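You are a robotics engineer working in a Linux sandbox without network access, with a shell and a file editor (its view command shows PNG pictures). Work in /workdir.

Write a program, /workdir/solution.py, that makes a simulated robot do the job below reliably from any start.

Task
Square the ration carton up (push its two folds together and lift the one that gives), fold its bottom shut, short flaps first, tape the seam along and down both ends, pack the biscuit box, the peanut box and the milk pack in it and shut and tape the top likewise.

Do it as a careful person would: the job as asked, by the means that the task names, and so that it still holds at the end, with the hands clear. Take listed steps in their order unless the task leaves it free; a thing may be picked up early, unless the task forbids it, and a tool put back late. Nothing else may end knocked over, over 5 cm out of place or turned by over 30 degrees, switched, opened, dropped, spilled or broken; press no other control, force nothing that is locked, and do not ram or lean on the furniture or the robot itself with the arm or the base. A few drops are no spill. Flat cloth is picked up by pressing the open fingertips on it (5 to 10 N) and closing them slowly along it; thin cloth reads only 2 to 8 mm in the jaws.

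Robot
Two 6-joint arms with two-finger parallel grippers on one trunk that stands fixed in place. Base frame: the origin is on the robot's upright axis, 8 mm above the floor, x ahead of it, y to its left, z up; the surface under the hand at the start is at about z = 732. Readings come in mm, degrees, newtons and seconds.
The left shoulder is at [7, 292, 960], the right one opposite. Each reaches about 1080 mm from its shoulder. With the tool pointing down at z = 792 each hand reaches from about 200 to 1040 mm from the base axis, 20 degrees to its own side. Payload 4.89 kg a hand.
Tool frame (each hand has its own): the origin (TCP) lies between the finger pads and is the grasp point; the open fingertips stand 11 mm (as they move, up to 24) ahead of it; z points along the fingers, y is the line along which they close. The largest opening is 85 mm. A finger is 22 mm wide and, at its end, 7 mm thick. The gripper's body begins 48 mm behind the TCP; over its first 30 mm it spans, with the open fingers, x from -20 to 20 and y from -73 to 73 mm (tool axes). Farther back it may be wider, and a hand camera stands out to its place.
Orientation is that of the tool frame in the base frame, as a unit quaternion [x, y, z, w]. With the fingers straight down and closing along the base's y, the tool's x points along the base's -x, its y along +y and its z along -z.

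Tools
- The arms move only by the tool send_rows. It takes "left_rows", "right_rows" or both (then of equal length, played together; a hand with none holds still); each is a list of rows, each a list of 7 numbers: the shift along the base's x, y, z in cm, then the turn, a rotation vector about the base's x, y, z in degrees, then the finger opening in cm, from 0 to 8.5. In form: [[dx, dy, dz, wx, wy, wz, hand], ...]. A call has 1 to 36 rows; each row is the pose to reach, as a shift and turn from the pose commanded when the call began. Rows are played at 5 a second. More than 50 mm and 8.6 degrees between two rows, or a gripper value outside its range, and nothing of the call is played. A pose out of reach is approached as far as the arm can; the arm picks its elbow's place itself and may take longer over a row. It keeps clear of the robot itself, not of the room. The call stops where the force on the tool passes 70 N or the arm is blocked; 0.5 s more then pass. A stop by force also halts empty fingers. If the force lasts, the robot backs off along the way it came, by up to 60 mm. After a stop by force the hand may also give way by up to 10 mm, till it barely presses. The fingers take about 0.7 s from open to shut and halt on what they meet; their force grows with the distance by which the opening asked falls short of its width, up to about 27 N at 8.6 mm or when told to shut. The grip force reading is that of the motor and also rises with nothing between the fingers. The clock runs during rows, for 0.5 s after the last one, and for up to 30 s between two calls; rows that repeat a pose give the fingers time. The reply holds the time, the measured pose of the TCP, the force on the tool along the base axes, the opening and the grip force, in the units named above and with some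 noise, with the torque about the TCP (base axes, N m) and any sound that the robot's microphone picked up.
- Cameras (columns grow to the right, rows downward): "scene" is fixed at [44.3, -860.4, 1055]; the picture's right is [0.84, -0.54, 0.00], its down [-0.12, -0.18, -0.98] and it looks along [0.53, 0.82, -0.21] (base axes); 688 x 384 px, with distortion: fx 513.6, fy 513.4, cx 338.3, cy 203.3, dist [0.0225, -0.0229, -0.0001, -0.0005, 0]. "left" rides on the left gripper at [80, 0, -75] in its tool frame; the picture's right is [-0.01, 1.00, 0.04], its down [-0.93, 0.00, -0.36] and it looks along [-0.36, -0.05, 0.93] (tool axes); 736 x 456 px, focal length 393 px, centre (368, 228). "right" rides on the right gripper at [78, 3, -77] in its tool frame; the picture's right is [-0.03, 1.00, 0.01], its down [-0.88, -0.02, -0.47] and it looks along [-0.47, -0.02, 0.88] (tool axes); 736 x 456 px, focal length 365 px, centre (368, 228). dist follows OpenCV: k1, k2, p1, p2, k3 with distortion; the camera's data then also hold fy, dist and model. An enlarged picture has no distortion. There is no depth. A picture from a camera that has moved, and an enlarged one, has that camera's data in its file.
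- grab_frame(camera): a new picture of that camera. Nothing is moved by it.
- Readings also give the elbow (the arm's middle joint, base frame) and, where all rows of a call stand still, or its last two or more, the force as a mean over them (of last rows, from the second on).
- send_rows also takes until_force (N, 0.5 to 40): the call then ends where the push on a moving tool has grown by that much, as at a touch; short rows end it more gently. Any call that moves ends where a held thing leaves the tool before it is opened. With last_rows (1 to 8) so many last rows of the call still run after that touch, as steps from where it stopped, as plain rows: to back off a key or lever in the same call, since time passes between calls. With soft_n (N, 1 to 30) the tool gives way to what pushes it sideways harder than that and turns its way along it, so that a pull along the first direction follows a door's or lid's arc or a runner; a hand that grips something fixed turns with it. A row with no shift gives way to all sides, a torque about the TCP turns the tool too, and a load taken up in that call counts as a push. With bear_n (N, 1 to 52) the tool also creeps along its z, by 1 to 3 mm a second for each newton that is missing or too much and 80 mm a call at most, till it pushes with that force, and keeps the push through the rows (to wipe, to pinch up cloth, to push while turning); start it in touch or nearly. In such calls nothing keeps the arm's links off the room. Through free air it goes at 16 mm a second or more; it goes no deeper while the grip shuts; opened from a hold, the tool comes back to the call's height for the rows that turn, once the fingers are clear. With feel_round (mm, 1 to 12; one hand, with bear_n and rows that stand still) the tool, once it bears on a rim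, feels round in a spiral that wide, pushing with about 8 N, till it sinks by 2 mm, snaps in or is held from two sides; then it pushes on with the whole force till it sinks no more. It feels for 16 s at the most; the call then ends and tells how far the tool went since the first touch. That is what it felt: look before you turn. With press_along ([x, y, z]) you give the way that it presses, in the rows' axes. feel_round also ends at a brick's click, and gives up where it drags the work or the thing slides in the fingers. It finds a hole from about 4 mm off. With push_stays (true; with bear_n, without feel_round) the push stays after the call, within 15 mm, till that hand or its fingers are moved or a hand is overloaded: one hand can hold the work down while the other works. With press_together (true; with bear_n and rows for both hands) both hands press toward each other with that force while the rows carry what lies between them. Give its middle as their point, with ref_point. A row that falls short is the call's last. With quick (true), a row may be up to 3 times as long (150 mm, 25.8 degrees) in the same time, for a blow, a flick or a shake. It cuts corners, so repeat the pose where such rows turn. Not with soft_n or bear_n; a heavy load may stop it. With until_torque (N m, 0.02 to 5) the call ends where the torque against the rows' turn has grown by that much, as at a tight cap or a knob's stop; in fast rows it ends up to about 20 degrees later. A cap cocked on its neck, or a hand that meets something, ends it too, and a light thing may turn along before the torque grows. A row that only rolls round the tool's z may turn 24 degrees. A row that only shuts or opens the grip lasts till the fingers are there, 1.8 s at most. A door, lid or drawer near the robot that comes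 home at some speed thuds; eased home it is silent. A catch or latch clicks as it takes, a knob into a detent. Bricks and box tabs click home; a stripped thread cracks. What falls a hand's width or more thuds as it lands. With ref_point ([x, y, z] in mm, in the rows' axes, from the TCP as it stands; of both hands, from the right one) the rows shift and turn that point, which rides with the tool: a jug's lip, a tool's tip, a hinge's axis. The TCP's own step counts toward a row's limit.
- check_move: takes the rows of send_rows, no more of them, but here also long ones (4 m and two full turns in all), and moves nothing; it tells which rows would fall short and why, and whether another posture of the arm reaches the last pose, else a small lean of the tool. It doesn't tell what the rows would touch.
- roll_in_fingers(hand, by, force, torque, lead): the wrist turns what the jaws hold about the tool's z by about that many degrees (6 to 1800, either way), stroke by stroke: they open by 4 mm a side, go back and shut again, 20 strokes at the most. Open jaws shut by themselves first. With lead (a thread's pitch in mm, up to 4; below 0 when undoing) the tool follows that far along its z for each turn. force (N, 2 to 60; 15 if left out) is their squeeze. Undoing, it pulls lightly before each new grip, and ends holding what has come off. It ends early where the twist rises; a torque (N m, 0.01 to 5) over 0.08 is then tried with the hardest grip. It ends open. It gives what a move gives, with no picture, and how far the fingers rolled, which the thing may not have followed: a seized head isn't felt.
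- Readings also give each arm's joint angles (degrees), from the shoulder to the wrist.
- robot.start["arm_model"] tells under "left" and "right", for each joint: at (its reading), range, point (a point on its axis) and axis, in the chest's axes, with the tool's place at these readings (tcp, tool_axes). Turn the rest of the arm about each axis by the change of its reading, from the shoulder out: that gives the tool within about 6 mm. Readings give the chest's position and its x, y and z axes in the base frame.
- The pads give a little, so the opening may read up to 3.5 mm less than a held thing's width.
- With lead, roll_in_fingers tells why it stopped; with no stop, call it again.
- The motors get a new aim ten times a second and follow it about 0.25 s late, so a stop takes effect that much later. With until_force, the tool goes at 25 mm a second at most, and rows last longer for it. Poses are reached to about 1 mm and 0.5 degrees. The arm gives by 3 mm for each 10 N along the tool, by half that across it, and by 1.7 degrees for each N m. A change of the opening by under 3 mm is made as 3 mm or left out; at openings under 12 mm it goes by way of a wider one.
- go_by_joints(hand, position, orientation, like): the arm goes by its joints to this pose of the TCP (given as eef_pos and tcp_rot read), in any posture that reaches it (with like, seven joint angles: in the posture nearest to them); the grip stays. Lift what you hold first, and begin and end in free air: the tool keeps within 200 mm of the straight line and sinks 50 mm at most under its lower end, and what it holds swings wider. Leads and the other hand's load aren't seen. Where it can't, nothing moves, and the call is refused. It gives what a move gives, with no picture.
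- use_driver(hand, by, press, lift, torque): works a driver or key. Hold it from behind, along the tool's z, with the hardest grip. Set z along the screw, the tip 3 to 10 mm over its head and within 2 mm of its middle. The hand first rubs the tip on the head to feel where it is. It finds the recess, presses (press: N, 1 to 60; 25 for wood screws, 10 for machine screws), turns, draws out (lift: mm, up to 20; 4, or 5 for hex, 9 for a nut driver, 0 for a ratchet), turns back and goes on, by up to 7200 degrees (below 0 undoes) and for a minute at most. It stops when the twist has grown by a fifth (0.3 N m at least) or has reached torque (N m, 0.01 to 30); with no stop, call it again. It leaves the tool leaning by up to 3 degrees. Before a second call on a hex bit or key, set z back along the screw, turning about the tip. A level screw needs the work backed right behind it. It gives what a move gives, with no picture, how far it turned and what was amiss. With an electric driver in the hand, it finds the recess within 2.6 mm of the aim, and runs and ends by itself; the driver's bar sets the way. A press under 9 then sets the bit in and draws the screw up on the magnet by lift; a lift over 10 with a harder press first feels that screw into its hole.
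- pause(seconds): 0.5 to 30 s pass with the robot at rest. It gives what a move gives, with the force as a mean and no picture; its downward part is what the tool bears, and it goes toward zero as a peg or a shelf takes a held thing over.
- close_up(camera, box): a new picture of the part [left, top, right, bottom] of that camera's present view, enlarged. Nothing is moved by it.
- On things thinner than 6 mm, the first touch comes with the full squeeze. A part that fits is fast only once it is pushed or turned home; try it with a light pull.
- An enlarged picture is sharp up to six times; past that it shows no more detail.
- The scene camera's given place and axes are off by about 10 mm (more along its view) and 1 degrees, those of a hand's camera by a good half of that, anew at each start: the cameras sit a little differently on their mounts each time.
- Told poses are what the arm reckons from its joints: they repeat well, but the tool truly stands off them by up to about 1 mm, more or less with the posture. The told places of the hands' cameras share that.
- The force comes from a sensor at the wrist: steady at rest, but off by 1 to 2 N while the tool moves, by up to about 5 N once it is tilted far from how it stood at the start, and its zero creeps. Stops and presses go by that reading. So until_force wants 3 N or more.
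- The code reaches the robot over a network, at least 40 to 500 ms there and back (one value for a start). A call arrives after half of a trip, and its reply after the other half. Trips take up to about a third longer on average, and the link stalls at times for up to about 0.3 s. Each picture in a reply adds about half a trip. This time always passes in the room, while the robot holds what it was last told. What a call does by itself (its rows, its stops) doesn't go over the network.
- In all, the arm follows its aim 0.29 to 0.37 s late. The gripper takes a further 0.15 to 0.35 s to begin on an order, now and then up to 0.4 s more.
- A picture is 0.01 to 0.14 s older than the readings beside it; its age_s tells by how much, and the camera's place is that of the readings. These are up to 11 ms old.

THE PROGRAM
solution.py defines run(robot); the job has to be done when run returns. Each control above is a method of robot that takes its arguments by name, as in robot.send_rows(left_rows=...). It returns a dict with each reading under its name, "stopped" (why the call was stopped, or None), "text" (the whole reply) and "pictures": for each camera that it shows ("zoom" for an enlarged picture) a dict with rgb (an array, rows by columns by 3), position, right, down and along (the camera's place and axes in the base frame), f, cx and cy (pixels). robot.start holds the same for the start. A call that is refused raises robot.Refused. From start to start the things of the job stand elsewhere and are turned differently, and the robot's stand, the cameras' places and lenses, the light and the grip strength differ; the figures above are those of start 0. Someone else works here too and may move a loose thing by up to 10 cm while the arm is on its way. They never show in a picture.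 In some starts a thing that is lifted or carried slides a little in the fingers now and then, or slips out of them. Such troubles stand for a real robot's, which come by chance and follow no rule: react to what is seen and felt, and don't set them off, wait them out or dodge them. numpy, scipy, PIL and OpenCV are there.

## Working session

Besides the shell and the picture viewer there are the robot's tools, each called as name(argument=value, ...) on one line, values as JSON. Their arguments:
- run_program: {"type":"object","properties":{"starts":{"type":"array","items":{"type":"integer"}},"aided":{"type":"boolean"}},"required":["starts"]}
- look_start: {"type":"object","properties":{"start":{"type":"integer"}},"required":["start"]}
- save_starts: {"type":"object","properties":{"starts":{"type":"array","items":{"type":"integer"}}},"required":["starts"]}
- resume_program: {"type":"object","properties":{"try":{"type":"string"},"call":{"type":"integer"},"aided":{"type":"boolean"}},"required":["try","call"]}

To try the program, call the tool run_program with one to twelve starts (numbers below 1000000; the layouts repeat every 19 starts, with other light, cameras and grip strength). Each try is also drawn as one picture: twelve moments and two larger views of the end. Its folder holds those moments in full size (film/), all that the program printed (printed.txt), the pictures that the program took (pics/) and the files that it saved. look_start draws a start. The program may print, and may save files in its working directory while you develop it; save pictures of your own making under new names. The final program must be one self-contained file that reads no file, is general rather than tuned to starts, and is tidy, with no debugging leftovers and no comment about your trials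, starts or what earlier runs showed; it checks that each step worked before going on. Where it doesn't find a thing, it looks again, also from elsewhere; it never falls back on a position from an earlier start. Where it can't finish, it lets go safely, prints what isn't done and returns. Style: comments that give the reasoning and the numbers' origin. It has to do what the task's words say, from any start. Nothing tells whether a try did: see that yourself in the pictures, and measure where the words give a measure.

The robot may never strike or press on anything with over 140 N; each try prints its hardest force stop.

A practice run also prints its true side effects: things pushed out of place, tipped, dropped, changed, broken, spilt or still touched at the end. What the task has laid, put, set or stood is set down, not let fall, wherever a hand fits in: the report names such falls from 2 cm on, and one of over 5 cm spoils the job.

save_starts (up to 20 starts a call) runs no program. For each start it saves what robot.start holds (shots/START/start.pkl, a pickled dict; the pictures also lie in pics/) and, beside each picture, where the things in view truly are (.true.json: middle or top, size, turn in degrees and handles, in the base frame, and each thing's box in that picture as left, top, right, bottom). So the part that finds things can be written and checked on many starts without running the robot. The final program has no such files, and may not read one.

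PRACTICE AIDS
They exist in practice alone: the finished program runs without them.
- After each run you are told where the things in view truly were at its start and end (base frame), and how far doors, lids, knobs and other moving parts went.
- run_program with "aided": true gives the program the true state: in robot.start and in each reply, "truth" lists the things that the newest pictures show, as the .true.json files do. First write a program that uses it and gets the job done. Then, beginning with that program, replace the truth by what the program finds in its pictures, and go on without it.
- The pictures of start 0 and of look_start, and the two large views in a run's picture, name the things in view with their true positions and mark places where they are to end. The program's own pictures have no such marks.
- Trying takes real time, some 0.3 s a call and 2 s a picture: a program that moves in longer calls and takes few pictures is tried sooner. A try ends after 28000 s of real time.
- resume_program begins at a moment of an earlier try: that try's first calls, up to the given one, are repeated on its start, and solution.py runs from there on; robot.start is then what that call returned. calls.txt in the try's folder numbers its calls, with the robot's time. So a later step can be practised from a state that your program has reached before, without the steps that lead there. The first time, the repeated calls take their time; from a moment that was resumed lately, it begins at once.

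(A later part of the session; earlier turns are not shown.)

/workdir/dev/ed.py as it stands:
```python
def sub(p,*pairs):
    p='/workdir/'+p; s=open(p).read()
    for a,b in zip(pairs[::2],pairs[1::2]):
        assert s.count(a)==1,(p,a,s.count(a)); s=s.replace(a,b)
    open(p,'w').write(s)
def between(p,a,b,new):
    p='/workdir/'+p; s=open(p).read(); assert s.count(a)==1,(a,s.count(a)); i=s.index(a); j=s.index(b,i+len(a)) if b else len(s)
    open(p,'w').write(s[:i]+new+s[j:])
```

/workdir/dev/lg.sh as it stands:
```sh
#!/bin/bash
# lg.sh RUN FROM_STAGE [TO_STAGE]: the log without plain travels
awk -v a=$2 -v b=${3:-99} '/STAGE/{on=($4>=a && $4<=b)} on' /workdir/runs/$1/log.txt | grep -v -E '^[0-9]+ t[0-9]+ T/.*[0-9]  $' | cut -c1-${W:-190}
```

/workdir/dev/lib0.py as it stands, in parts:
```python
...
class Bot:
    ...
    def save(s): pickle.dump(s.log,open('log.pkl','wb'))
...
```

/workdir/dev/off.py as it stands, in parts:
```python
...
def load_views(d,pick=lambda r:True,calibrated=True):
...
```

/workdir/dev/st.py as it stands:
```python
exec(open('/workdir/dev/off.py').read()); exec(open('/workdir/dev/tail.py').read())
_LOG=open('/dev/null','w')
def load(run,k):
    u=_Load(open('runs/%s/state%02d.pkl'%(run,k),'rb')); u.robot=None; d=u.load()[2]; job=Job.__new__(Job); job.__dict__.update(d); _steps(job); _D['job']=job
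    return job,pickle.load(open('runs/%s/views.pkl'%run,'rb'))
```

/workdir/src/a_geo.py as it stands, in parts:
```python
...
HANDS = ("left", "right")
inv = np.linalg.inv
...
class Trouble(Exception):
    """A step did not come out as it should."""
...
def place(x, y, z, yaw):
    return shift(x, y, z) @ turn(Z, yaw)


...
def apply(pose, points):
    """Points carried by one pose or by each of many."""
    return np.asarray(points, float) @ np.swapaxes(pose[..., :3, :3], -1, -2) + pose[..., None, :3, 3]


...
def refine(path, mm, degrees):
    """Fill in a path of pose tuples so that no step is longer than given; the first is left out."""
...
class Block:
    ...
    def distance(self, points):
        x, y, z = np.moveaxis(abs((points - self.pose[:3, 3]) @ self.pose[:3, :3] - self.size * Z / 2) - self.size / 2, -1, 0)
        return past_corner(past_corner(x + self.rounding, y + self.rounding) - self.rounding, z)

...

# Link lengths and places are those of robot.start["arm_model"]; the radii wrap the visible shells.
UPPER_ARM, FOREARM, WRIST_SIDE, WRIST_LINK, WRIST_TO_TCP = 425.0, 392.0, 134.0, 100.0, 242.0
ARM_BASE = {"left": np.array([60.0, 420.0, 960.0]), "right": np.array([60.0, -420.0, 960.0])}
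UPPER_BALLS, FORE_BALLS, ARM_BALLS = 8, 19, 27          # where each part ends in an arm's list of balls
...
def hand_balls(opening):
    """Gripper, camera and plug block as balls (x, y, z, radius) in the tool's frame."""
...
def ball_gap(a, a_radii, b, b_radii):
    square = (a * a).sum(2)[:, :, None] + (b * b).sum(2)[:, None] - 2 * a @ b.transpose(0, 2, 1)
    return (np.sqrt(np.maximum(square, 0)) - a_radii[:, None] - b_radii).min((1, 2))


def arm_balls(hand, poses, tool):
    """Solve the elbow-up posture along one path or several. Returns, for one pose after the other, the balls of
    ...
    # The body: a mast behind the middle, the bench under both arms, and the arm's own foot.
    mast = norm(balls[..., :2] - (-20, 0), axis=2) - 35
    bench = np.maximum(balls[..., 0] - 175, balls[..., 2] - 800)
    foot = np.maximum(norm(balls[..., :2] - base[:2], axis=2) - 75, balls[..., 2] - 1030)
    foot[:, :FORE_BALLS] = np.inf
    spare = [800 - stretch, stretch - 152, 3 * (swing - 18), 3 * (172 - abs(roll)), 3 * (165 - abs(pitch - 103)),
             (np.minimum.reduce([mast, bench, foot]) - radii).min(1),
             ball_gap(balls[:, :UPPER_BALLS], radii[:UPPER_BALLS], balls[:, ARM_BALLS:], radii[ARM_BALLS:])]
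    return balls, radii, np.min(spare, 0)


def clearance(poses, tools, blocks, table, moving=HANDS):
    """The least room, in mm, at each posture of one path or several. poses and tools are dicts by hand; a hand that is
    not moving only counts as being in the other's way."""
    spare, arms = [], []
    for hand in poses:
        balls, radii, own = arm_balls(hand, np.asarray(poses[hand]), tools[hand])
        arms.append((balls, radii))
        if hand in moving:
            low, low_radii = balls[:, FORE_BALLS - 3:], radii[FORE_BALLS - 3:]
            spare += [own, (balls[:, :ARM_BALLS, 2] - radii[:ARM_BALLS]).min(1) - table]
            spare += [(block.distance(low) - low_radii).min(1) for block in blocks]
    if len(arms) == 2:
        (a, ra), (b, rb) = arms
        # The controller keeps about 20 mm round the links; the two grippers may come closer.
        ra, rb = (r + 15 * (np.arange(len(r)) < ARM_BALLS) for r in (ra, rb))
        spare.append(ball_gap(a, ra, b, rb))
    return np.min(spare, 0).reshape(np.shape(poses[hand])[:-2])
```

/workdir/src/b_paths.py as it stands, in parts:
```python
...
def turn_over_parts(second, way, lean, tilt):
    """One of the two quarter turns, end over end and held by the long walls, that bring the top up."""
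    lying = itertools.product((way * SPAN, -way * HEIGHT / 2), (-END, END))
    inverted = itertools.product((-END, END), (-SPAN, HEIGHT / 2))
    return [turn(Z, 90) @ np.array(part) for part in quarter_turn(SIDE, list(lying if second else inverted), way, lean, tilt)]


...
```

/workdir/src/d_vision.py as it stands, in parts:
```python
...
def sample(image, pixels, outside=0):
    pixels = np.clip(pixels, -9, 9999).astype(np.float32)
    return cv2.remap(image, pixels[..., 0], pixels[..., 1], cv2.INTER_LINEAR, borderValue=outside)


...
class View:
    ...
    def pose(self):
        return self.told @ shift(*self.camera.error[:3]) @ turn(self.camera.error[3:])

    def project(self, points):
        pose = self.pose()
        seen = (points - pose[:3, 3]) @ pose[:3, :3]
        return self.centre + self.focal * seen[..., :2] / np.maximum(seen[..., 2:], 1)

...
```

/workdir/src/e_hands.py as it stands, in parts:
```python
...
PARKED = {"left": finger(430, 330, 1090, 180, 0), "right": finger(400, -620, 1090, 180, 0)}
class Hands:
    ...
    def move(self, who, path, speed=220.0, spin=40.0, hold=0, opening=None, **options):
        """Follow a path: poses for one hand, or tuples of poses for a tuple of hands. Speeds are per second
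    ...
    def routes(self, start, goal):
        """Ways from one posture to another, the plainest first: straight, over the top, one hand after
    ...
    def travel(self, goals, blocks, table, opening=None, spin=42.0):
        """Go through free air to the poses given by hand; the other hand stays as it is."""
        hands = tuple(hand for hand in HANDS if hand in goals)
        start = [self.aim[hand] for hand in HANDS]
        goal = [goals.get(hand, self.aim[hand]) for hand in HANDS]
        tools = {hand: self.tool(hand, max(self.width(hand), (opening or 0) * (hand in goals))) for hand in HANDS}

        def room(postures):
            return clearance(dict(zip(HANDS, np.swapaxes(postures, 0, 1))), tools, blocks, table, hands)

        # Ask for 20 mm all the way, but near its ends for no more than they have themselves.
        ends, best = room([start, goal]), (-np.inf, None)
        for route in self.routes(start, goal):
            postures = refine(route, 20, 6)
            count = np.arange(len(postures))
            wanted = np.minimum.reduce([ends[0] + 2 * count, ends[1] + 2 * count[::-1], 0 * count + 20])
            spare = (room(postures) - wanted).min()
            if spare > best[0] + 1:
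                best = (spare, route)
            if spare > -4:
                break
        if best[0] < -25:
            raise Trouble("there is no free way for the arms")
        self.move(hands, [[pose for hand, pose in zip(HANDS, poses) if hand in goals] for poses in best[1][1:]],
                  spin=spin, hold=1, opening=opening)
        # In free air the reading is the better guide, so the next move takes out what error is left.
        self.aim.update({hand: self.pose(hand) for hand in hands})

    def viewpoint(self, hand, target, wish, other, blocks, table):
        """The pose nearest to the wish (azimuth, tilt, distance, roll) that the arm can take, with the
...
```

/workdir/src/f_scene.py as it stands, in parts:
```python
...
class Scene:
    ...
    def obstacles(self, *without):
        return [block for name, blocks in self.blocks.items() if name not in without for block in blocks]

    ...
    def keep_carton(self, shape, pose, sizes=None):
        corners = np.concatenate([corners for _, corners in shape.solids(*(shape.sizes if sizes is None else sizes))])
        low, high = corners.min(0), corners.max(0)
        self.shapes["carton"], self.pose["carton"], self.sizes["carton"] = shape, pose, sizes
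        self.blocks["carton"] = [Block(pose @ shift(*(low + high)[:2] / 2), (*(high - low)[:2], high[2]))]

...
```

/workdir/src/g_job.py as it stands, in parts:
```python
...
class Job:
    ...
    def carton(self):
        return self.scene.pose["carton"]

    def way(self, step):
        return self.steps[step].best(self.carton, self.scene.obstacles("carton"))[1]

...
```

```bash
cd /workdir && W=220 dev/lg.sh 031_start0 7 12; cat dev/off.py; ls runs/031_start0 runs/031_start0/pics | head -120
```

```text
117 # STAGE 7 take the gun
119 = W- B - - - - T - - - - C[508, -98, 858] y-160.0 t90
121 = W87 B 88 88 48 48 T - 0 - 0 C[508, -98, 858] y-160.0 t90 M[ 529.5 -167.5  858. ]
123 = W- B - - - 48 T - - - - C[508, -98, 858] y-160.0 t90
123 # spot find/locate/take_gun (466.6 -619.7 731.3 30.0) 0.96
123 # fit locate/take_gun (466.8 -619.9 731.3 31.8) [] 0.89 from 
125 = W- B - - - - T - - - - C[508, -98, 858] y-160.0 t90
125 # fit still_there/hover/take_gun (465.2 -622.3 731.3 31.3) [] 0.77 from (466.8 -619.9 731.3 31.8)
126 t255 take_gun L(-0.7 -1.0 0.5) R(-0.4 -1.3 1.3) w 0.0 49.6  
127 t257 grip/take_gun L(-0.4 -1.1 0.2) R(-0.1 -1.5 1.9) w 0.0 22.1  
127 # raising 80
128 t260 take_gun L(-0.3 -0.7 0.6) R(0.4 3.0 -5.8) w 0.0 22.1  
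128 # STAGE 8 tape the bottom
128 # way tape start (80, 0, 28, 72) 33
131 = W87 B 88 88 48 48 T - - - 0 C[508, -98, 858] y-160.0 t90 M[ 529.5 -167.5  858. ]
133 = W87 B 88 88 48 48 T - - - 0 M[ 529.5 -167.5  858. ]
133 # held gun [[-1.6 -2.4  2.5]] 0.47
135 t276 tape L(1.6 -0.1 12.9) R(-1.1 -0.6 -4.9) w 87.1 22.1  
136 t277 tape L(1.9 0.0 14.1) R(-1.0 -0.3 -4.5) w 87.6 22.1  
137 t278 tape L(2.0 -0.6 14.8) R(-1.3 -0.4 -4.8) w 87.6 22.1  
138 t282 tape L(1.8 -0.4 14.1) R(-1.1 -0.4 -4.0) w 87.6 22.1  
139 t284 tape L(1.3 -0.3 14.3) R(0.1 0.4 -3.6) w 87.6 22.1  
140 t286 press/tape L(0.2 -0.7 14.2) R(2.1 0.4 -3.2) w 87.6 22.1  
141 t290 press/tape L(0.1 -0.9 13.5) R(1.6 0.1 -3.5) w 87.6 22.1  
142 t292 tape L(0.1 -0.6 12.7) R(1.4 0.8 -4.2) w 87.6 22.1  
143 t296 press/tape L(0.4 -0.3 10.5) R(-0.2 0.2 2.3) w 87.6 22.1 rip, rip, rip 
144 t298 tape L(-0.2 -1.5 0.2) R(-0.5 -0.2 -1.8) w 85.2 22.1  ['stopped in row 4 (left hand): the held thing left the tool']
145 t299 carry_on/tape L(-0.5 -1.7 -0.2) R(-0.4 0.5 2.9) w 85.2 22.1  
146 t300 carry_on/tape L(-0.7 -0.8 -0.3) R(-0.3 0.4 2.7) w 85.2 22.1  
148 t310 press/tape L(0.5 -0.9 0.0) R(-1.4 -0.8 2.2) w 85.2 22.1 rip, rip, rip, rip 
148 # way tape end (-40, 35) 23
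150 t314 tape L(-1.3 -1.0 0.9) R(-0.6 -0.7 -0.1) w 85.2 22.1  
151 t316 tape L(-2.2 -0.9 13.8) R(-0.7 -0.7 -0.2) w 85.6 22.1  
152 t321 tape L(-1.8 -1.2 13.4) R(-7.0 -2.3 12.9) w 85.6 22.3  
153 t325 press/tape L(-1.7 -1.4 13.3) R(-3.1 -0.8 8.1) w 85.6 33.6 rip 
154 t326 tape L(-1.5 -1.6 13.6) R(-3.5 -1.5 8.8) w 85.6 35.2  
155 t329 tape L(-2.4 -1.3 14.0) R(-1.3 -0.7 -5.4) w 85.6 22.1  
156 t331 tape L(-2.4 -0.8 0.1) R(-1.5 -0.4 -5.1) w 85.2 22.1  
156 # STAGE 9 return the gun
156 # raising 80
157 t335 T/return_gun L(-0.3 -0.4 0.1) R(0.7 3.2 -4.1) w 85.2 22.1 snap 
158 t341 return_gun L(-0.2 -1.2 0.6) R(0.2 -1.1 -2.6) w 85.2 22.1  
159 t342 touch/return_gun L(-0.9 -0.6 0.2) R(-0.2 -1.7 -2.9) w 85.2 22.1  ['stopped in row 3 (right hand): touch']
160 t344 grip/return_gun L(-0.9 -1.0 0.1) R(-0.7 -1.4 0.6) w 85.2 50.9  
161 t345 return_gun L(-0.5 -0.7 0.2) R(0.3 -1.2 0.0) w 85.2 50.9  
161 # STAGE 10 turn the carton over
163 = W87 B 90 90 90 90 T - 0 1 0 C[506, -98, 858] y-160.0 t90 M[ 528.5 -167.   858. ]
164 # fit locate_carton/turn_over (526.7 -167.1 731.3 -160.3) [87.1 89.6 90.  86.8 78.5] 0.63 from (529.0 -166.7 731.3 -159.7)
166 = W87 B 90 90 90 90 T 0 0 - 0 C[506, -98, 858] y-160.0 t90 M[ 528.5 -167.   858. ]
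166 # way over (-1, 12, 33) 22
168 = W87 B 90 90 90 90 T 0 0 - 0 C[500, -138, 733] y-166.0 t0 M[ 497. -139.  805.]
169 = W87 B 90 90 90 90 T 0 0 2 0 C[500, -138, 733] y-166.0 t0 M[ 497. -139.  805.]
169 # fit still_there/hover/turn_over (522.7 -169.2 731.3 -160.5) [87.1 89.6 90.  86.8 78.5] 0.10 from (526.7 -167.1 731.3 -160.3)
170 t362 roll/turn_over L(-1.5 -0.2 0.8) R(-1.0 -2.1 0.4) w 70.3 70.8  
171 t364 roll/turn_over L(-3.4 7.8 -0.3) R(0.3 -9.8 1.9) w 70.8 70.8  
172 t365 roll/turn_over L(-4.0 9.9 -1.3) R(0.3 -12.4 2.7) w 71.2 70.8  
173 t370 roll/turn_over L(-5.9 5.8 -1.4) R(4.4 -4.3 0.6) w 70.8 70.8  
174 t372 roll/turn_over L(-6.1 6.6 -1.4) R(4.6 -3.8 0.2) w 70.8 70.8  
175 t374 roll/turn_over L(-1.4 -1.1 0.6) R(0.3 2.0 -0.8) w 70.3 70.8  
176 t378 roll/turn_over L(-1.9 0.1 0.1) R(-1.0 -2.6 0.4) w 70.3 70.8  
177 t381 roll/turn_over L(-10.0 21.6 -2.4) R(5.7 -22.6 8.7) w 72.8 76.0  
178 t383 roll/turn_over L(-3.3 2.7 -2.2) R(0.8 -5.2 1.1) w 71.2 72.8  ['stopped in row 4 (right hand): the held thing left the tool']
179 t387 carry_on/roll/turn_over L(-14.2 11.0 0.0) R(11.7 -9.3 -1.4) w 72.5 75.6  
180 t389 roll/turn_over L(-13.7 10.7 0.4) R(12.0 -9.2 -1.5) w 72.5 75.6  
181 t392 roll/turn_over L(-2.3 0.3 0.1) R(-0.1 1.2 -1.5) w 70.3 70.3  
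183 = W88 B 89 89 90 90 T 1 1 2 0 C[355, -184, 840] y13.0 t92 M[ 425. -168.  840.]
184 # fit locate_carton/turn_over (529.1 -166.5 731.3 -146.0) [90.3 -0.   2.  -5.6  0. ] 0.06 from (526.7 -167.1 731.3 -160.3)
184 # spot find/locate_carton/turn_over (448.7 -179.1 731.3 175.7) 0.49
184 # fit locate_carton/turn_over (454.7 -168.1 731.3 -176.6) [ 91.   -1.3  -0.   -3.5 -13.8] 0.24 from 
186 = W88 B 89 89 90 90 T - 1 2 0 C[355, -184, 840] y13.0 t92
187 # fit locate_carton/turn_over (531.2 -163.0 731.3 -153.9) [90.5 -0.  -0.1  5.1  0. ] 0.05 from (526.7 -167.1 731.3 -160.3)
187 # spot find/locate_carton/turn_over (406.7 -197.1 731.3 -100.3) 0.44
187 # fit locate_carton/turn_over (406.4 -201.5 731.3 -95.1) [84.8  0.5 -1.7 -6.7  1.3] 0.24 from 
189 = W88 B - 89 - 90 T - 1 2 0 C[355, -184, 840] y13.0 t92
190 # fit locate_carton/turn_over (531.2 -163.0 731.3 -153.9) [90.5 -0.  -0.1  5.1  0. ] 0.03 from (526.7 -167.1 731.3 -160.3)
190 # spot find/locate_carton/turn_over (406.7 -179.1 731.3 -148.3) 0.43
190 # fit locate_carton/turn_over (413.2 -187.8 731.3 -146.3) [ 93.5   4.4   1.2   0.5 -12.3] 0.11 from 
"""Offline helpers: exec the sources, load saved views, draw models."""
import os,sys,glob,json,pickle,time,re
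from PIL import Image
for f in sorted(glob.glob('/workdir/src/*.py')): exec(compile(open(f).read(),f,'exec'))
TR=pickle.load(open('/workdir/dev/truths.pkl','rb'))
TR[8].setdefault('ration carton',dict(centre=[331,-156,742],yaw=-62))
def picture(p):
    c=json.load(open(p[:-4]+'.json')); c['rgb']=np.array(Image.open(p).convert('RGB')); return c
def balls_of(rd):
    class R: start=rd
    h=Hands(R); return np.vstack([h.balls(k) for k in HANDS])
def old_views(d):
    log=pickle.load(open(d+'/log.pkl','rb')); cams={h:Camera() for h in HANDS}; V=[]
    for f in sorted(glob.glob(d+'/pics/*_[lr]*.png')):
        n,h=os.path.basename(f)[:-4].split('_'); V.append(View(cams[h],picture(f),balls_of([r for r in log[:int(n)+1] if 'left_eef_pos' in r][-1])))
    return cams,V
def load_views(d,pick=lambda r:True,calibrated=True):
    cams={h:Camera() for h in HANDS}; V=[]
    D=pickle.load(open(d+'/views.pkl','rb'))
    for h in HANDS:
        cams[h].casts=list(D['casts'][h])
        if calibrated: cams[h].error=D['error'][h]
    files=sorted(glob.glob(d+'/pics/*_[lr]*.png'),key=lambda f:int(os.path.basename(f).split('_')[0]))[-len(D['views']):]
    for r,f in zip(D['views'],files):
        assert r['hand'] in f
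        if pick(r):
            v=View(cams[r['hand']],picture(f),r['balls']); v.r=r; V.append(v)
    return cams,V
def true_pose(s,k):
    T=TR[s%19]; z=T['milk pack']['foot_top_z'][0]
    if k not in T: return None
    P=place(*T[k]['centre'][:2],z,T[k]['yaw'])
    return P@turn(Z,90)@shift(-96.5) if k=='leaflet' else P
def err(P,Q,period=360):
    if Q is None: return '[%d %d %d]'%(P[0,3],P[1,3],yaw_of(P))
    D=inv(Q)@P; return '(%.1f %.1f %.1f %.1f)'%(*D[:3,3],wrap(yaw_of(D),period))
def draw(views,solids,out='/workdir/dev/m.png',cols=3,w=620,marks=True):
    ims=[]
    for v in views:
        im=np.ascontiguousarray((255*(v.rgb/255)**0.8*(0.55+0.45*v.free[...,None])).astype(np.uint8))
        for group in (solids(v) if callable(solids) else solids):
            for c,P in group:
                if ((P-v.told[:3,3])@v.told[:3,2]).min()>20: cv2.polylines(im,[cv2.convexHull((v.project(P)*16).astype(np.int32))],True,(0,255,255),1,cv2.LINE_AA,4)
            m=outline_marks(v,group,4) if marks else None
            if m:
                for p,s in zip(m[2],m[3]): cv2.circle(im,tuple(map(int,np.round(p))),2,(0,255,0) if s>0.08 else (255,0,255),-1)
        if hasattr(v,'r'): cv2.putText(im,'%d %s'%(v.r['n'],v.r['tag']),(4,18),0,0.6,(255,255,0),2)
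        ims.append(cv2.resize(im,(w,w*456//736),interpolation=cv2.INTER_AREA))
    ims+=[0*ims[0]]*(-len(ims)%cols)
    Image.fromarray(np.vstack([np.hstack(ims[i:i+cols]) for i in range(0,len(ims),cols)])).save(out)
def posed(shape,P,sizes=None): return [(c,apply(P,q)) for c,q in shape.solids(*(shape.sizes if sizes is None else sizes))]
def leaf_solid(P): return [(None,apply(P@turn(Y,LEAFLET_LEAN),[(0,y,z) for y in(-210,210) for z in(0,297)]))]
runs/031_start0:
calls.txt
film
film.png
log.txt
pics
printed.txt
solution.py
state00.pkl
state01.pkl
state02.pkl
state03.pkl
state04.pkl
state05.pkl
state06.pkl
state07.pkl
state08.pkl
state09.pkl
state10.pkl
views.pkl

runs/031_start0/pics:
000_left.json
000_left.png
000_right.json
000_right.png
000_scene.json
000_scene.png
003_left.json
003_left.png
004_right.json
004_right.png
007_left.json
007_left.png
008_right.json
008_right.png
011_left.json
011_left.png
012_right.json
012_right.png
014_left.json
014_left.png
015_right.json
015_right.png
018_left.json
018_left.png
019_right.json
019_right.png
022_left.json
022_left.png
023_right.json
023_right.png
025_left.json
025_left.png
026_right.json
026_right.png
029_right.json
029_right.png
031_right.json
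031_right.png
034_right.json
034_right.png
036_left.json
036_left.png
039_left.json
039_left.png
041_left.json
041_left.png
044_left.json
044_left.png
046_left.json
046_left.png
049_left.json
049_left.png
051_left.json
051_left.png
054_left.json
054_left.png
056_left.json
056_left.png
059_left.json
059_left.png
060_right.json
060_right.png
062_left.json
062_left.png
063_right.json
063_right.png
073_left.json
073_left.png
074_right.json
074_right.png
077_left.json
077_left.png
078_right.json
078_right.png
094_left.json
094_left.png
095_right.json
095_right.png
097_left.json
097_left.png
098_right.json
098_right.png
108_left.json
108_left.png
109_right.json
109_right.png
112_left.json
112_left.png
113_right.json
113_right.png
121_left.json
121_left.png
122_right.json
122_right.png
124_left.json
124_left.png
125_right.json
125_right.png
```

View /workdir/start0/pics/000_scene.png

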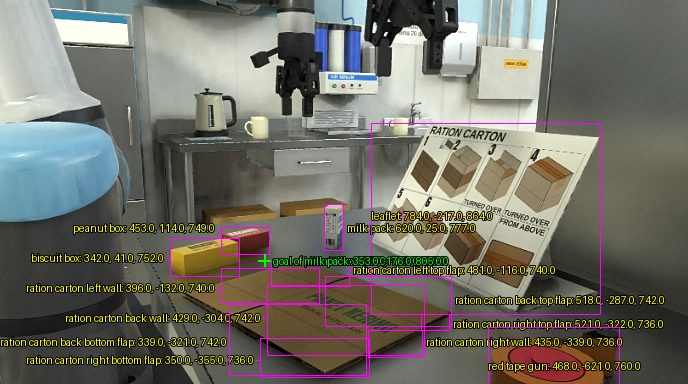

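```bash
cd /workdir && cat > /tmp/e.py <<'EOF'
exec(open('/workdir/dev/ed.py').read())
between('src/a_geo.py','def clearance(poses','',
'''def gaps(poses, tools, blocks, table, moving=HANDS):
    """Every gap that matters, in mm, at each posture of one path or several: those of the robot to itself, and
    those to the things. poses and tools are dicts by hand; a hand that is not moving only counts as being in
    the other's way."""
    own, around, arms = [], [], []
    for hand in poses:
        balls, radii, spare = arm_balls(hand, np.asarray(poses[hand]), tools[hand])
        arms.append((balls, radii))
        if hand in moving:
            low, low_radii = balls[:, FORE_BALLS - 3:], radii[FORE_BALLS - 3:]
            own += spare
            around += [(balls[:, :ARM_BALLS, 2] - radii[:ARM_BALLS]).min(1) - table]
            around += [(block.distance(low) - low_radii).min(1) for block in blocks]
    if len(arms) == 2:
        (a, ra), (b, rb) = arms
        # The controller keeps about 20 mm round the links; the two grippers may come closer.
        ra, rb = (r + 15 * (np.arange(len(r)) < ARM_BALLS) for r in (ra, rb))
        own.append(ball_gap(a, ra, b, rb))
    return np.array(own), np.array(around)


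def clearance(poses, *others):
    """The least of the gaps at each posture."""
    return np.vstack(gaps(poses, *others)).min(0).reshape(np.shape(next(iter(poses.values())))[:-2])

''')
sub('src/a_geo.py','return balls, radii, np.min(spare, 0)','return balls, radii, spare')
EOF
python3 /tmp/e.py
cat > dev/t9.py <<'EOF'
exec(open('/workdir/dev/st.py').read())
np.set_printoptions(linewidth=200,suppress=True,precision=0)
job,D=load('031_start0',10)
h,s=job.hands,job.scene
v=[r for r in D['views'] if r['n']==166][0]
f=[r for r in D['fits'] if r['n']==164][0]
s.keep_carton(s.shapes['carton'],f['pose'],f['sizes'])
start=[v['poses'][k] for k in HANDS]
goal=list(job.carton@turn_over_parts(0,*job.way('over'))[0][0])
tools={k:hand_balls(70) for k in HANDS}
print([ (p[:3,3],p[:3,2]*10,p[:3,0]*10) for p in start+goal])
for i,route in zip(range(12),h.routes(start,goal)):
    P=refine(route,20,6)
    own,around=gaps(dict(zip(HANDS,np.swapaxes(P,0,1))),tools,s.obstacles(),s.table)
    print(i,len(P),own.min(1),around.min())
own,around=gaps(dict(zip(HANDS,np.swapaxes([start,goal],0,1))),tools,s.obstacles(),s.table)
print(own.T,around.min(0))
EOF
OMP_NUM_THREADS=1 python3 dev/t9.py; W=250 dev/lg.sh 031_start9 7; tail -5 runs/031_start9/calls.txt | cut -c1-600
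```

```text
[(array([ 522., -182., 1029.]), array([ 6.,  2., -8.]), array([  2., -10.,  -1.])), (array([ 389., -619., 1114.]), array([  0.,   0., -10.]), array([-10.,  -0.,  -0.])), (array([481., -59., 932.]), array([ 8., -3., -5.]), array([ 1.,  9., -3.])), (array([ 560., -279.,  932.]), array([ 5.,  7., -5.]), array([ 7., -6., -3.]))]
0 30 [150. 244.  53.  89. 157.  83. 303. 340.  83.  30.  75. 306.  58. 210.  55.] -13.174098534442138
1 36 [126. 244.  53.  74. 157.  93. 303. 284. 112.  30.  75. 306.  76. 227.  64.] 25.794034318596218
2 42 [ 94. 244.  53.  74. 157.  97. 303. 222. 120.  30.  75. 306.  74. 259.  82.] 29.58248852751987
3 52 [ 39. 244.  53.  74. 157.  97. 303. 131. 120.  30.  75. 306.  80. 261. 105.] 29.58248852751987
4 55 [145. 244.  53.  74. 157.  83. 303. 326.  83.  30.  75. 306.  58. 210.  34.] -13.174098534442138
5 55 [145. 244.  53.  74. 157.  83. 303. 326.  83.  30.  75. 306.  58. 210.  39.] -13.174098534442138
6 59 [122. 244.  53.  74. 157.  96. 303. 275. 118.  30.  75. 306.  77. 231.  48.] 29.58248852751987
7 59 [122. 244.  53.  74. 157.  96. 303. 275. 118.  30.  75. 306.  77. 231.  40.] 29.58248852751987
8 69 [ 73. 244.  53.  74. 157.  97. 303. 186. 120.  30.  75. 306.  75. 261.  55.] 29.58248852751987
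9 69 [ 73. 244.  53.  74. 157.  97. 303. 186. 120.  30.  75. 306.  75. 261.  43.] 29.58248852751987
10 56 [103. 244.  57.  74. 157.  97. 303. 238. 114.  30.  75. 306.  76. 233.  64.] 24.729247589087855
11 40 [127. 244.  80.  74. 157.  96. 303. 286. 115.  30.  75. 306.  76. 223. 107.] 29.58248852751987
[[ 145.  503.  109.   74.  437.   95.  417.  326.  322.  215.  360.  460.  105.  291.  107.]
 [ 404.  244.  143. -393.  157.  105.  303.  528.  120.   30.   75.  306.  105.  261.  206.]] [61. 30.]
116 # STAGE 7 take the gun
118 = W- B - - - - T - - - - C[642, -234, 864] y-13.0 t90
120 = W87 B 88 88 49 47 T 0 0 - 0 C[642, -234, 864] y-13.0 t90 M[ 661. -164.  864.]
122 = W- B - 88 49 - T - - - - C[642, -234, 864] y-13.0 t90
122 # spot find/locate/take_gun (660.1 -576.5 737.2 -24.0) 0.92
122 # fit locate/take_gun (659.4 -576.3 737.2 -25.5) [] 0.61 from 
124 = W87 B 88 88 49 47 T 0 0 - 0 C[642, -234, 864] y-13.0 t90 M[ 661. -164.  864.]
126 = W- B - - - - T - - - - C[642, -234, 864] y-13.0 t90
127 t253 T/locate L(-0.1 -0.3 0.9) R(0.5 -0.6 -1.2) w 0.0 0.0  ['right hand out of reach, approached as far as the arm can: row 7 (row 7: joint 6 at its end (1 is at the shoulder); short by 6.0 mm and 6.0 degrees)']
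123 246.5 s send_rows
124 246.6 s grab_frame
125 250.7 s send_rows
126 250.8 s grab_frame
127 253.3 s send_rows
```

```bash
cd /workdir && cat > dev/t9.py <<'EOF'
exec(open('/workdir/dev/st.py').read())
np.set_printoptions(linewidth=200,suppress=True,precision=0)
st=pickle.load(open('shots/0/start.pkl','rb'))
for k in HANDS: print([(j['at'],j['range']) for j in st['arm_model'][k]['joints']] if 'joints' in st['arm_model'][k] else st['arm_model'][k])
job,D=load('031_start9',7)
h,s=job.hands,job.scene
v=[r for r in D['views'] if r['n']==126][0]
start=[v['poses'][k] for k in HANDS]
target=s.pose['gun'][:3,3]+30*Z
foot = np.degrees(np.arctan2(*(ARM_BASE['right'] - target)[1::-1]))
goal=[PARKED['left'],h.viewpoint('right',target,(foot-110,30,400,foot-110),PARKED['left'],s.obstacles(),s.table)]
tools={k:hand_balls(0) for k in HANDS}
print([ (p[:3,3],p[:3,2]*10,p[:3,0]*10) for p in start+goal])
for i,route in zip(range(14),h.routes(start,goal)):
    P=refine(route,20,6)
    own,around=gaps(dict(zip(HANDS,np.swapaxes(P,0,1))),tools,s.obstacles(),s.table)
    print(i,len(P),own.min(1),around.min())
own,around=gaps(dict(zip(HANDS,np.swapaxes([start,goal],0,1))),tools,s.obstacles(),s.table)
print(own.T,around.min(0))
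EOF
OMP_NUM_THREADS=1 python3 dev/t9.py
```

```text
{'at': [22.48, 15.61, 0.0, 89.58, 105.21, 90.0, 22.53], 'range': [[-170.0, 170.0], [-95.0, 112.0], [0.0, 0.0], [2.0, 164.0], [-66.0, 273.0], [-170.0, 170.0], [-175.0, 175.0]], 'point': [[60.0, 420.0, 0.0], [7.2, 292.5, 0.0], [7.2, 292.5, 0.0], [163.0, 369.8, 409.3], [512.6, 225.2, 306.6], [464.0, 107.8, 306.6], [556.4, 69.6, 206.7]], 'axis': [[0.0, 0.0, -1.0], [0.3823, 0.924, 0.0], [0.0, 0.0, 0.0], [0.3823, 0.924, 0.0], [-0.3823, -0.924, 0.0], [0.924, -0.3823, 0.0004], [-0.0004, 0.0001, 1.0]], 'slides': [False, False, False, False, False, False, False], 'tcp': [556.5, 69.6, 64.6], 'tool_axes': [[-1.0, -0.0009, -0.0004], [-0.0009, 1.0, -0.0001], [0.0004, -0.0001, -1.0]]}
{'at': [-13.45, -13.87, 0.0, 109.41, 95.53, 89.96, -13.48], 'range': [[-170.0, 170.0], [-95.0, 112.0], [0.0, 0.0], [2.0, 164.0], [-66.0, 273.0], [-170.0, 170.0], [-175.0, 175.0]], 'point': [[60.0, -420.0, 0.0], [92.1, -285.8, 0.0], [92.1, -285.8, 0.0], [-37.4, -389.5, 412.6], [342.0, -480.3, 374.8], [371.6, -356.7, 374.8], [468.8, -379.9, 274.8]], 'axis': [[0.0, 0.0, 1.0], [0.2326, 0.9726, 0.0], [0.0, 0.0, 0.0], [0.2326, 0.9726, 0.0], [-0.2326, -0.9726, 0.0], [-0.9726, 0.2326, 0.0002], [0.0, 0.0008, -1.0]], 'slides': [False, False, False, False, False, False, False], 'tcp': [468.8, -379.8, 132.7], 'tool_axes': [[-1.0, -0.0005, 0.0], [-0.0005, 1.0, 0.0008], [0.0, 0.0008, -1.0]]}
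[(array([ 419.,  330., 1115.]), array([  0.,   0., -10.]), array([-10.,   0.,   0.])), (array([ 670., -685., 1053.]), array([ -0.,   2., -10.]), array([  1., -10.,  -2.])), (array([ 419.,  330., 1114.]), array([  0.,   0., -10.]), array([-10.,   0.,   0.])), (array([ 722., -487., 1052.]), array([ -1.,  -1., -10.]), array([ 6.,  8., -2.]))]
0 24 [ 334.  314.  216.  495.  457.  105.  261.  117.  513.  188. -231.  439.  105.  385.  429.] 167.80109114350284
1 30 [ 334.  314.  216.  495.  457.  105.  261.   90.  513.  188. -231.  417.  105.  369.  429.] 167.80109114350284
2 36 [ 334.  314.  216.  495.  457.  105.  261.   49.  513.  188. -231.  383.  105.  341.  429.] 167.80109114350284
3 46 [ 334.  314.  216.  495.  457.  105.  261.  -17.  513.  188. -231.  294.  105.  261.  429.] 167.80109114350284
4 27 [ 334.  314.  216.  495.  457.  105.  261.  117.  513.  188. -231.  439.  105.  385.  429.] 167.80109114350284
5 27 [ 334.  314.  216.  495.  457.  105.  261.  117.  513.  188. -231.  439.  105.  385.  429.] 167.80109114350284
6 31 [ 334.  314.  216.  495.  457.  105.  261.   85.  513.  188. -231.  413.  105.  365.  429.] 167.80109114350284
7 31 [ 334.  314.  216.  495.  457.  105.  261.   85.  513.  188. -231.  413.  105.  365.  429.] 167.80109114350284
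8 41 [ 334.  314.  216.  495.  457.  105.  261.   23.  513.  188. -231.  360.  105.  321.  429.] 167.80109114350284
9 41 [ 334.  314.  216.  495.  457.  105.  261.   23.  513.  188. -231.  360.  105.  321.  429.] 167.80109114350284
10 34 [ 334.  314.  216.  495.  457.  105.  261.   73.  513.  188. -231.  403.  105.  358.  429.] 167.80109114350284
11 45 [334. 314. 216. 495. 457. 105. 261.  98. 325. 188. 114. 433. 105. 300. 383.] 167.80109114350284
12 50 [334. 314. 216. 495. 457. 105. 261.  52. 337. 188. 114. 400. 105. 315. 397.] 167.80109114350284
13 43 [334. 314. 216. 495. 457. 105. 261. 103. 326. 188. 114. 431. 105. 299. 383.] 167.80109114350284
[[ 334.  314.  216.  495.  457.  105.  261.  132.  516.  194.  114.  454.  105.  402.  458.]
 [ 334.  314.  216.  495.  457.  105.  261.  135.  513.  188. -231.  466.  105.  406.  429.]] [168. 168.]
```

```bash
cd /workdir && cat > /tmp/e.py <<'EOF'
exec(open('/workdir/dev/ed.py').read())
between('src/e_hands.py','        def room(postures):','        self.move(hands, [[pose for hand, pose in zip(HANDS, poses)',
'''        def room(postures):
            return np.vstack(gaps(dict(zip(HANDS, np.swapaxes(postures, 0, 1))), tools, blocks, table, hands))

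        # Ask for 20 mm in every gap all the way, but near the ends for no more than they have themselves.
        # Of the ways that at least touch nothing, take the first that gives this, or else the best.
        first, last, best = room([start]), room([goal]), (-np.inf, None)
        for route in self.routes(start, goal):
            found = room(refine(route, 20, 6))
            count = np.arange(found.shape[1])
            wanted = np.minimum(np.minimum(first + 2 * count, last + 2 * count[::-1]), 20)
            spare = (found - wanted).min()
            if spare > best[0] + 1 and (found > np.minimum(np.minimum(first, last) - 8, 0)).all():
                best = (spare, route)
            if best[0] > -4:
                break
        if best[1] is None:
            raise Trouble("there is no free way for the arms")
''')
sub('src/a_geo.py','''    """Every gap that matters, in mm, at each posture of one path or several: those of the robot to itself, and
    those to the things. poses and tools are dicts by hand; a hand that is not moving only counts as being in
    the other's way."""
    own, around, arms = [], [], []''','''    """Every gap that matters, in mm, at each posture of one path or several: to the joints' ends, the robot itself
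    and the things. poses and tools are dicts by hand; a hand that is not moving only counts as being in the other's way."""
    spare, arms = [], []''',
'balls, radii, spare = arm_balls(hand, np.asarray(poses[hand]), tools[hand])','balls, radii, own = arm_balls(hand, np.asarray(poses[hand]), tools[hand])',
'''            own += spare
            around += [(balls''','''            spare += own + [(balls''','around += [(block','spare += [(block','own.append(ball_gap','spare.append(ball_gap',
'return np.array(own), np.array(around)','return np.array(spare)','np.vstack(gaps(poses, *others)).min(0)','gaps(poses, *others).min(0)')
sub('src/e_hands.py','return np.vstack(gaps(dict(zip(HANDS, np.swapaxes(postures, 0, 1))), tools, blocks, table, hands))','return gaps(dict(zip(HANDS, np.swapaxes(postures, 0, 1))), tools, blocks, table, hands)')
EOF
python3 /tmp/e.py
cat > dev/t10.py <<'EOF'
exec(open('/workdir/dev/off.py').read())
cams,V=load_views('runs/031_start0',lambda r:r['n'] in(119,121,123,125))
G=place(466.8,-619.9,731.3,31.8)
ims=[]
for v in V:
    xs,ys=np.meshgrid(np.arange(-40,180,1/3),np.arange(80,-80,-1/3))
    z=3
    P=apply(G,np.dstack([xs,ys,0*xs+z]))
    im=(255*(sample(v.rgb,v.project(P))/255)**0.6).astype(np.uint8).copy()
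    for x in range(-40,180,20): cv2.line(im,(3*(x+40),0),(3*(x+40),8),(255,255,0)); cv2.putText(im,str(x),(3*(x+40),20),0,.4,(255,255,0))
    for y in range(-80,80,20): cv2.line(im,(0,3*(80-y)),(8,3*(80-y)),(255,255,0)); cv2.putText(im,str(y),(10,3*(80-y)),0,.4,(255,255,0))
    cv2.circle(im,(3*(141+40),3*130),37,(0,255,255))
    ims.append(im); print(apply(inv(G),[v.pose()[:3,3]]))
Image.fromarray(np.vstack([np.hstack(ims[:2]),np.hstack(ims[2:])])).save('dev/m.png')
EOF
OMP_NUM_THREADS=1 python3 dev/t10.py; cat dev/e14.py
```

```text
[[-237.48675977   38.23721654  344.46302084]]
[[ 79.81170575 226.75405072 345.29474882]]
[[-30.38563978  57.70775716 420.15041658]]
[[-154.40077842  -12.80070638  140.92816669]]
def edge(p,r,w=0,x=-11): return (np.asarray(p)-r.apply([x,0,24 if w==0 else 11]),r,w)
up=lambda w,d:(w[0]+d*Z,w[1],w[2])
def main(b):
    sc=b.pic('scene')
    o=np.array([665.5,-226.7,737.3]); u=unit([-213,8,0]); v=np.cross(Z,u)
    P=lambda x,y,z:o+x*u+y*v+z*Z
    hr=rot_zx(-Z*cosd(30)-u*sind(30),u)
    b.go(left=edge(P(85,0,179),hr,85,11),v=30,hold=3); b.pic('scene'); b.say('hold')
    g=b.T['red tape gun']; G=about(Z,g['yaw']); go=np.array(g['centre']); go[2]=o[2]
    tau=45; gr=rot_zy([sind(tau),0,-cosd(tau)],[0,1,0]); gp=np.array([-72,-16,39.]); roller=np.array([137,-54,28.])
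    r0=G*gr; p0=go+G.apply(gp)
    b.go(right=[(p0+120*Z,r0,60),(p0+50*Z,)])
    b.go(right=(p0,),v=40); b.go(right=(None,None,0),hold=4); b.say('grip %s'%b.last['right_gripper_width'])
    def gun(p,el,d=u):
        gx=-(d*cosd(el)+Z*sind(el)); gz=np.cross(Z,d); Gr=rot_zx(gz,gx)
        return (p+Gr.apply(gp-roller),Gr*gr,0)
    b.go(right=[(p0+200*Z,),gun(P(-140,200,160),80),gun(P(-140,0,130),80)],hold=4); F0=b.F('right')
    def rep(t,pic=True):
        if pic: zoom_at(b,'scene',sc,P(0,0,170),1.6)
        b.say(t+' dF %s'%f1(b.F('right')-F0))
    rep('ready')
    b.go(right=gun(P(-110,0,130),80),v=15,until_force=5); s=-140+(b.pos('right')-gun(P(-140,0,130),80)[0])@u; print('touch',s)
    s+=3
    b.go(right=gun(P(s,0,130),80),v=15,hold=3); rep('press'); b.pic('left')
    b.go(right=gun(P(s,0,160),80),v=30,hold=3); rep('160',0)
    b.go(right=gun(P(s,0,182),80),v=30,hold=3); rep('182')
    b.go(right=[gun(P(s+11-11*cosd(a),0,182+11*sind(a)),80) for a in (20,45,70,90)],v=30,hold=3); rep('corner'); b.pic('left')
    b.go(right=gun(P(-70,0,193),80),v=30,hold=3); rep('-70'); b.pic('left')
    b.go(right=gun(P(-20,0,193),85),v=30,hold=3); rep('-20'); b.pic('left')
    print(list(b.T))
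```

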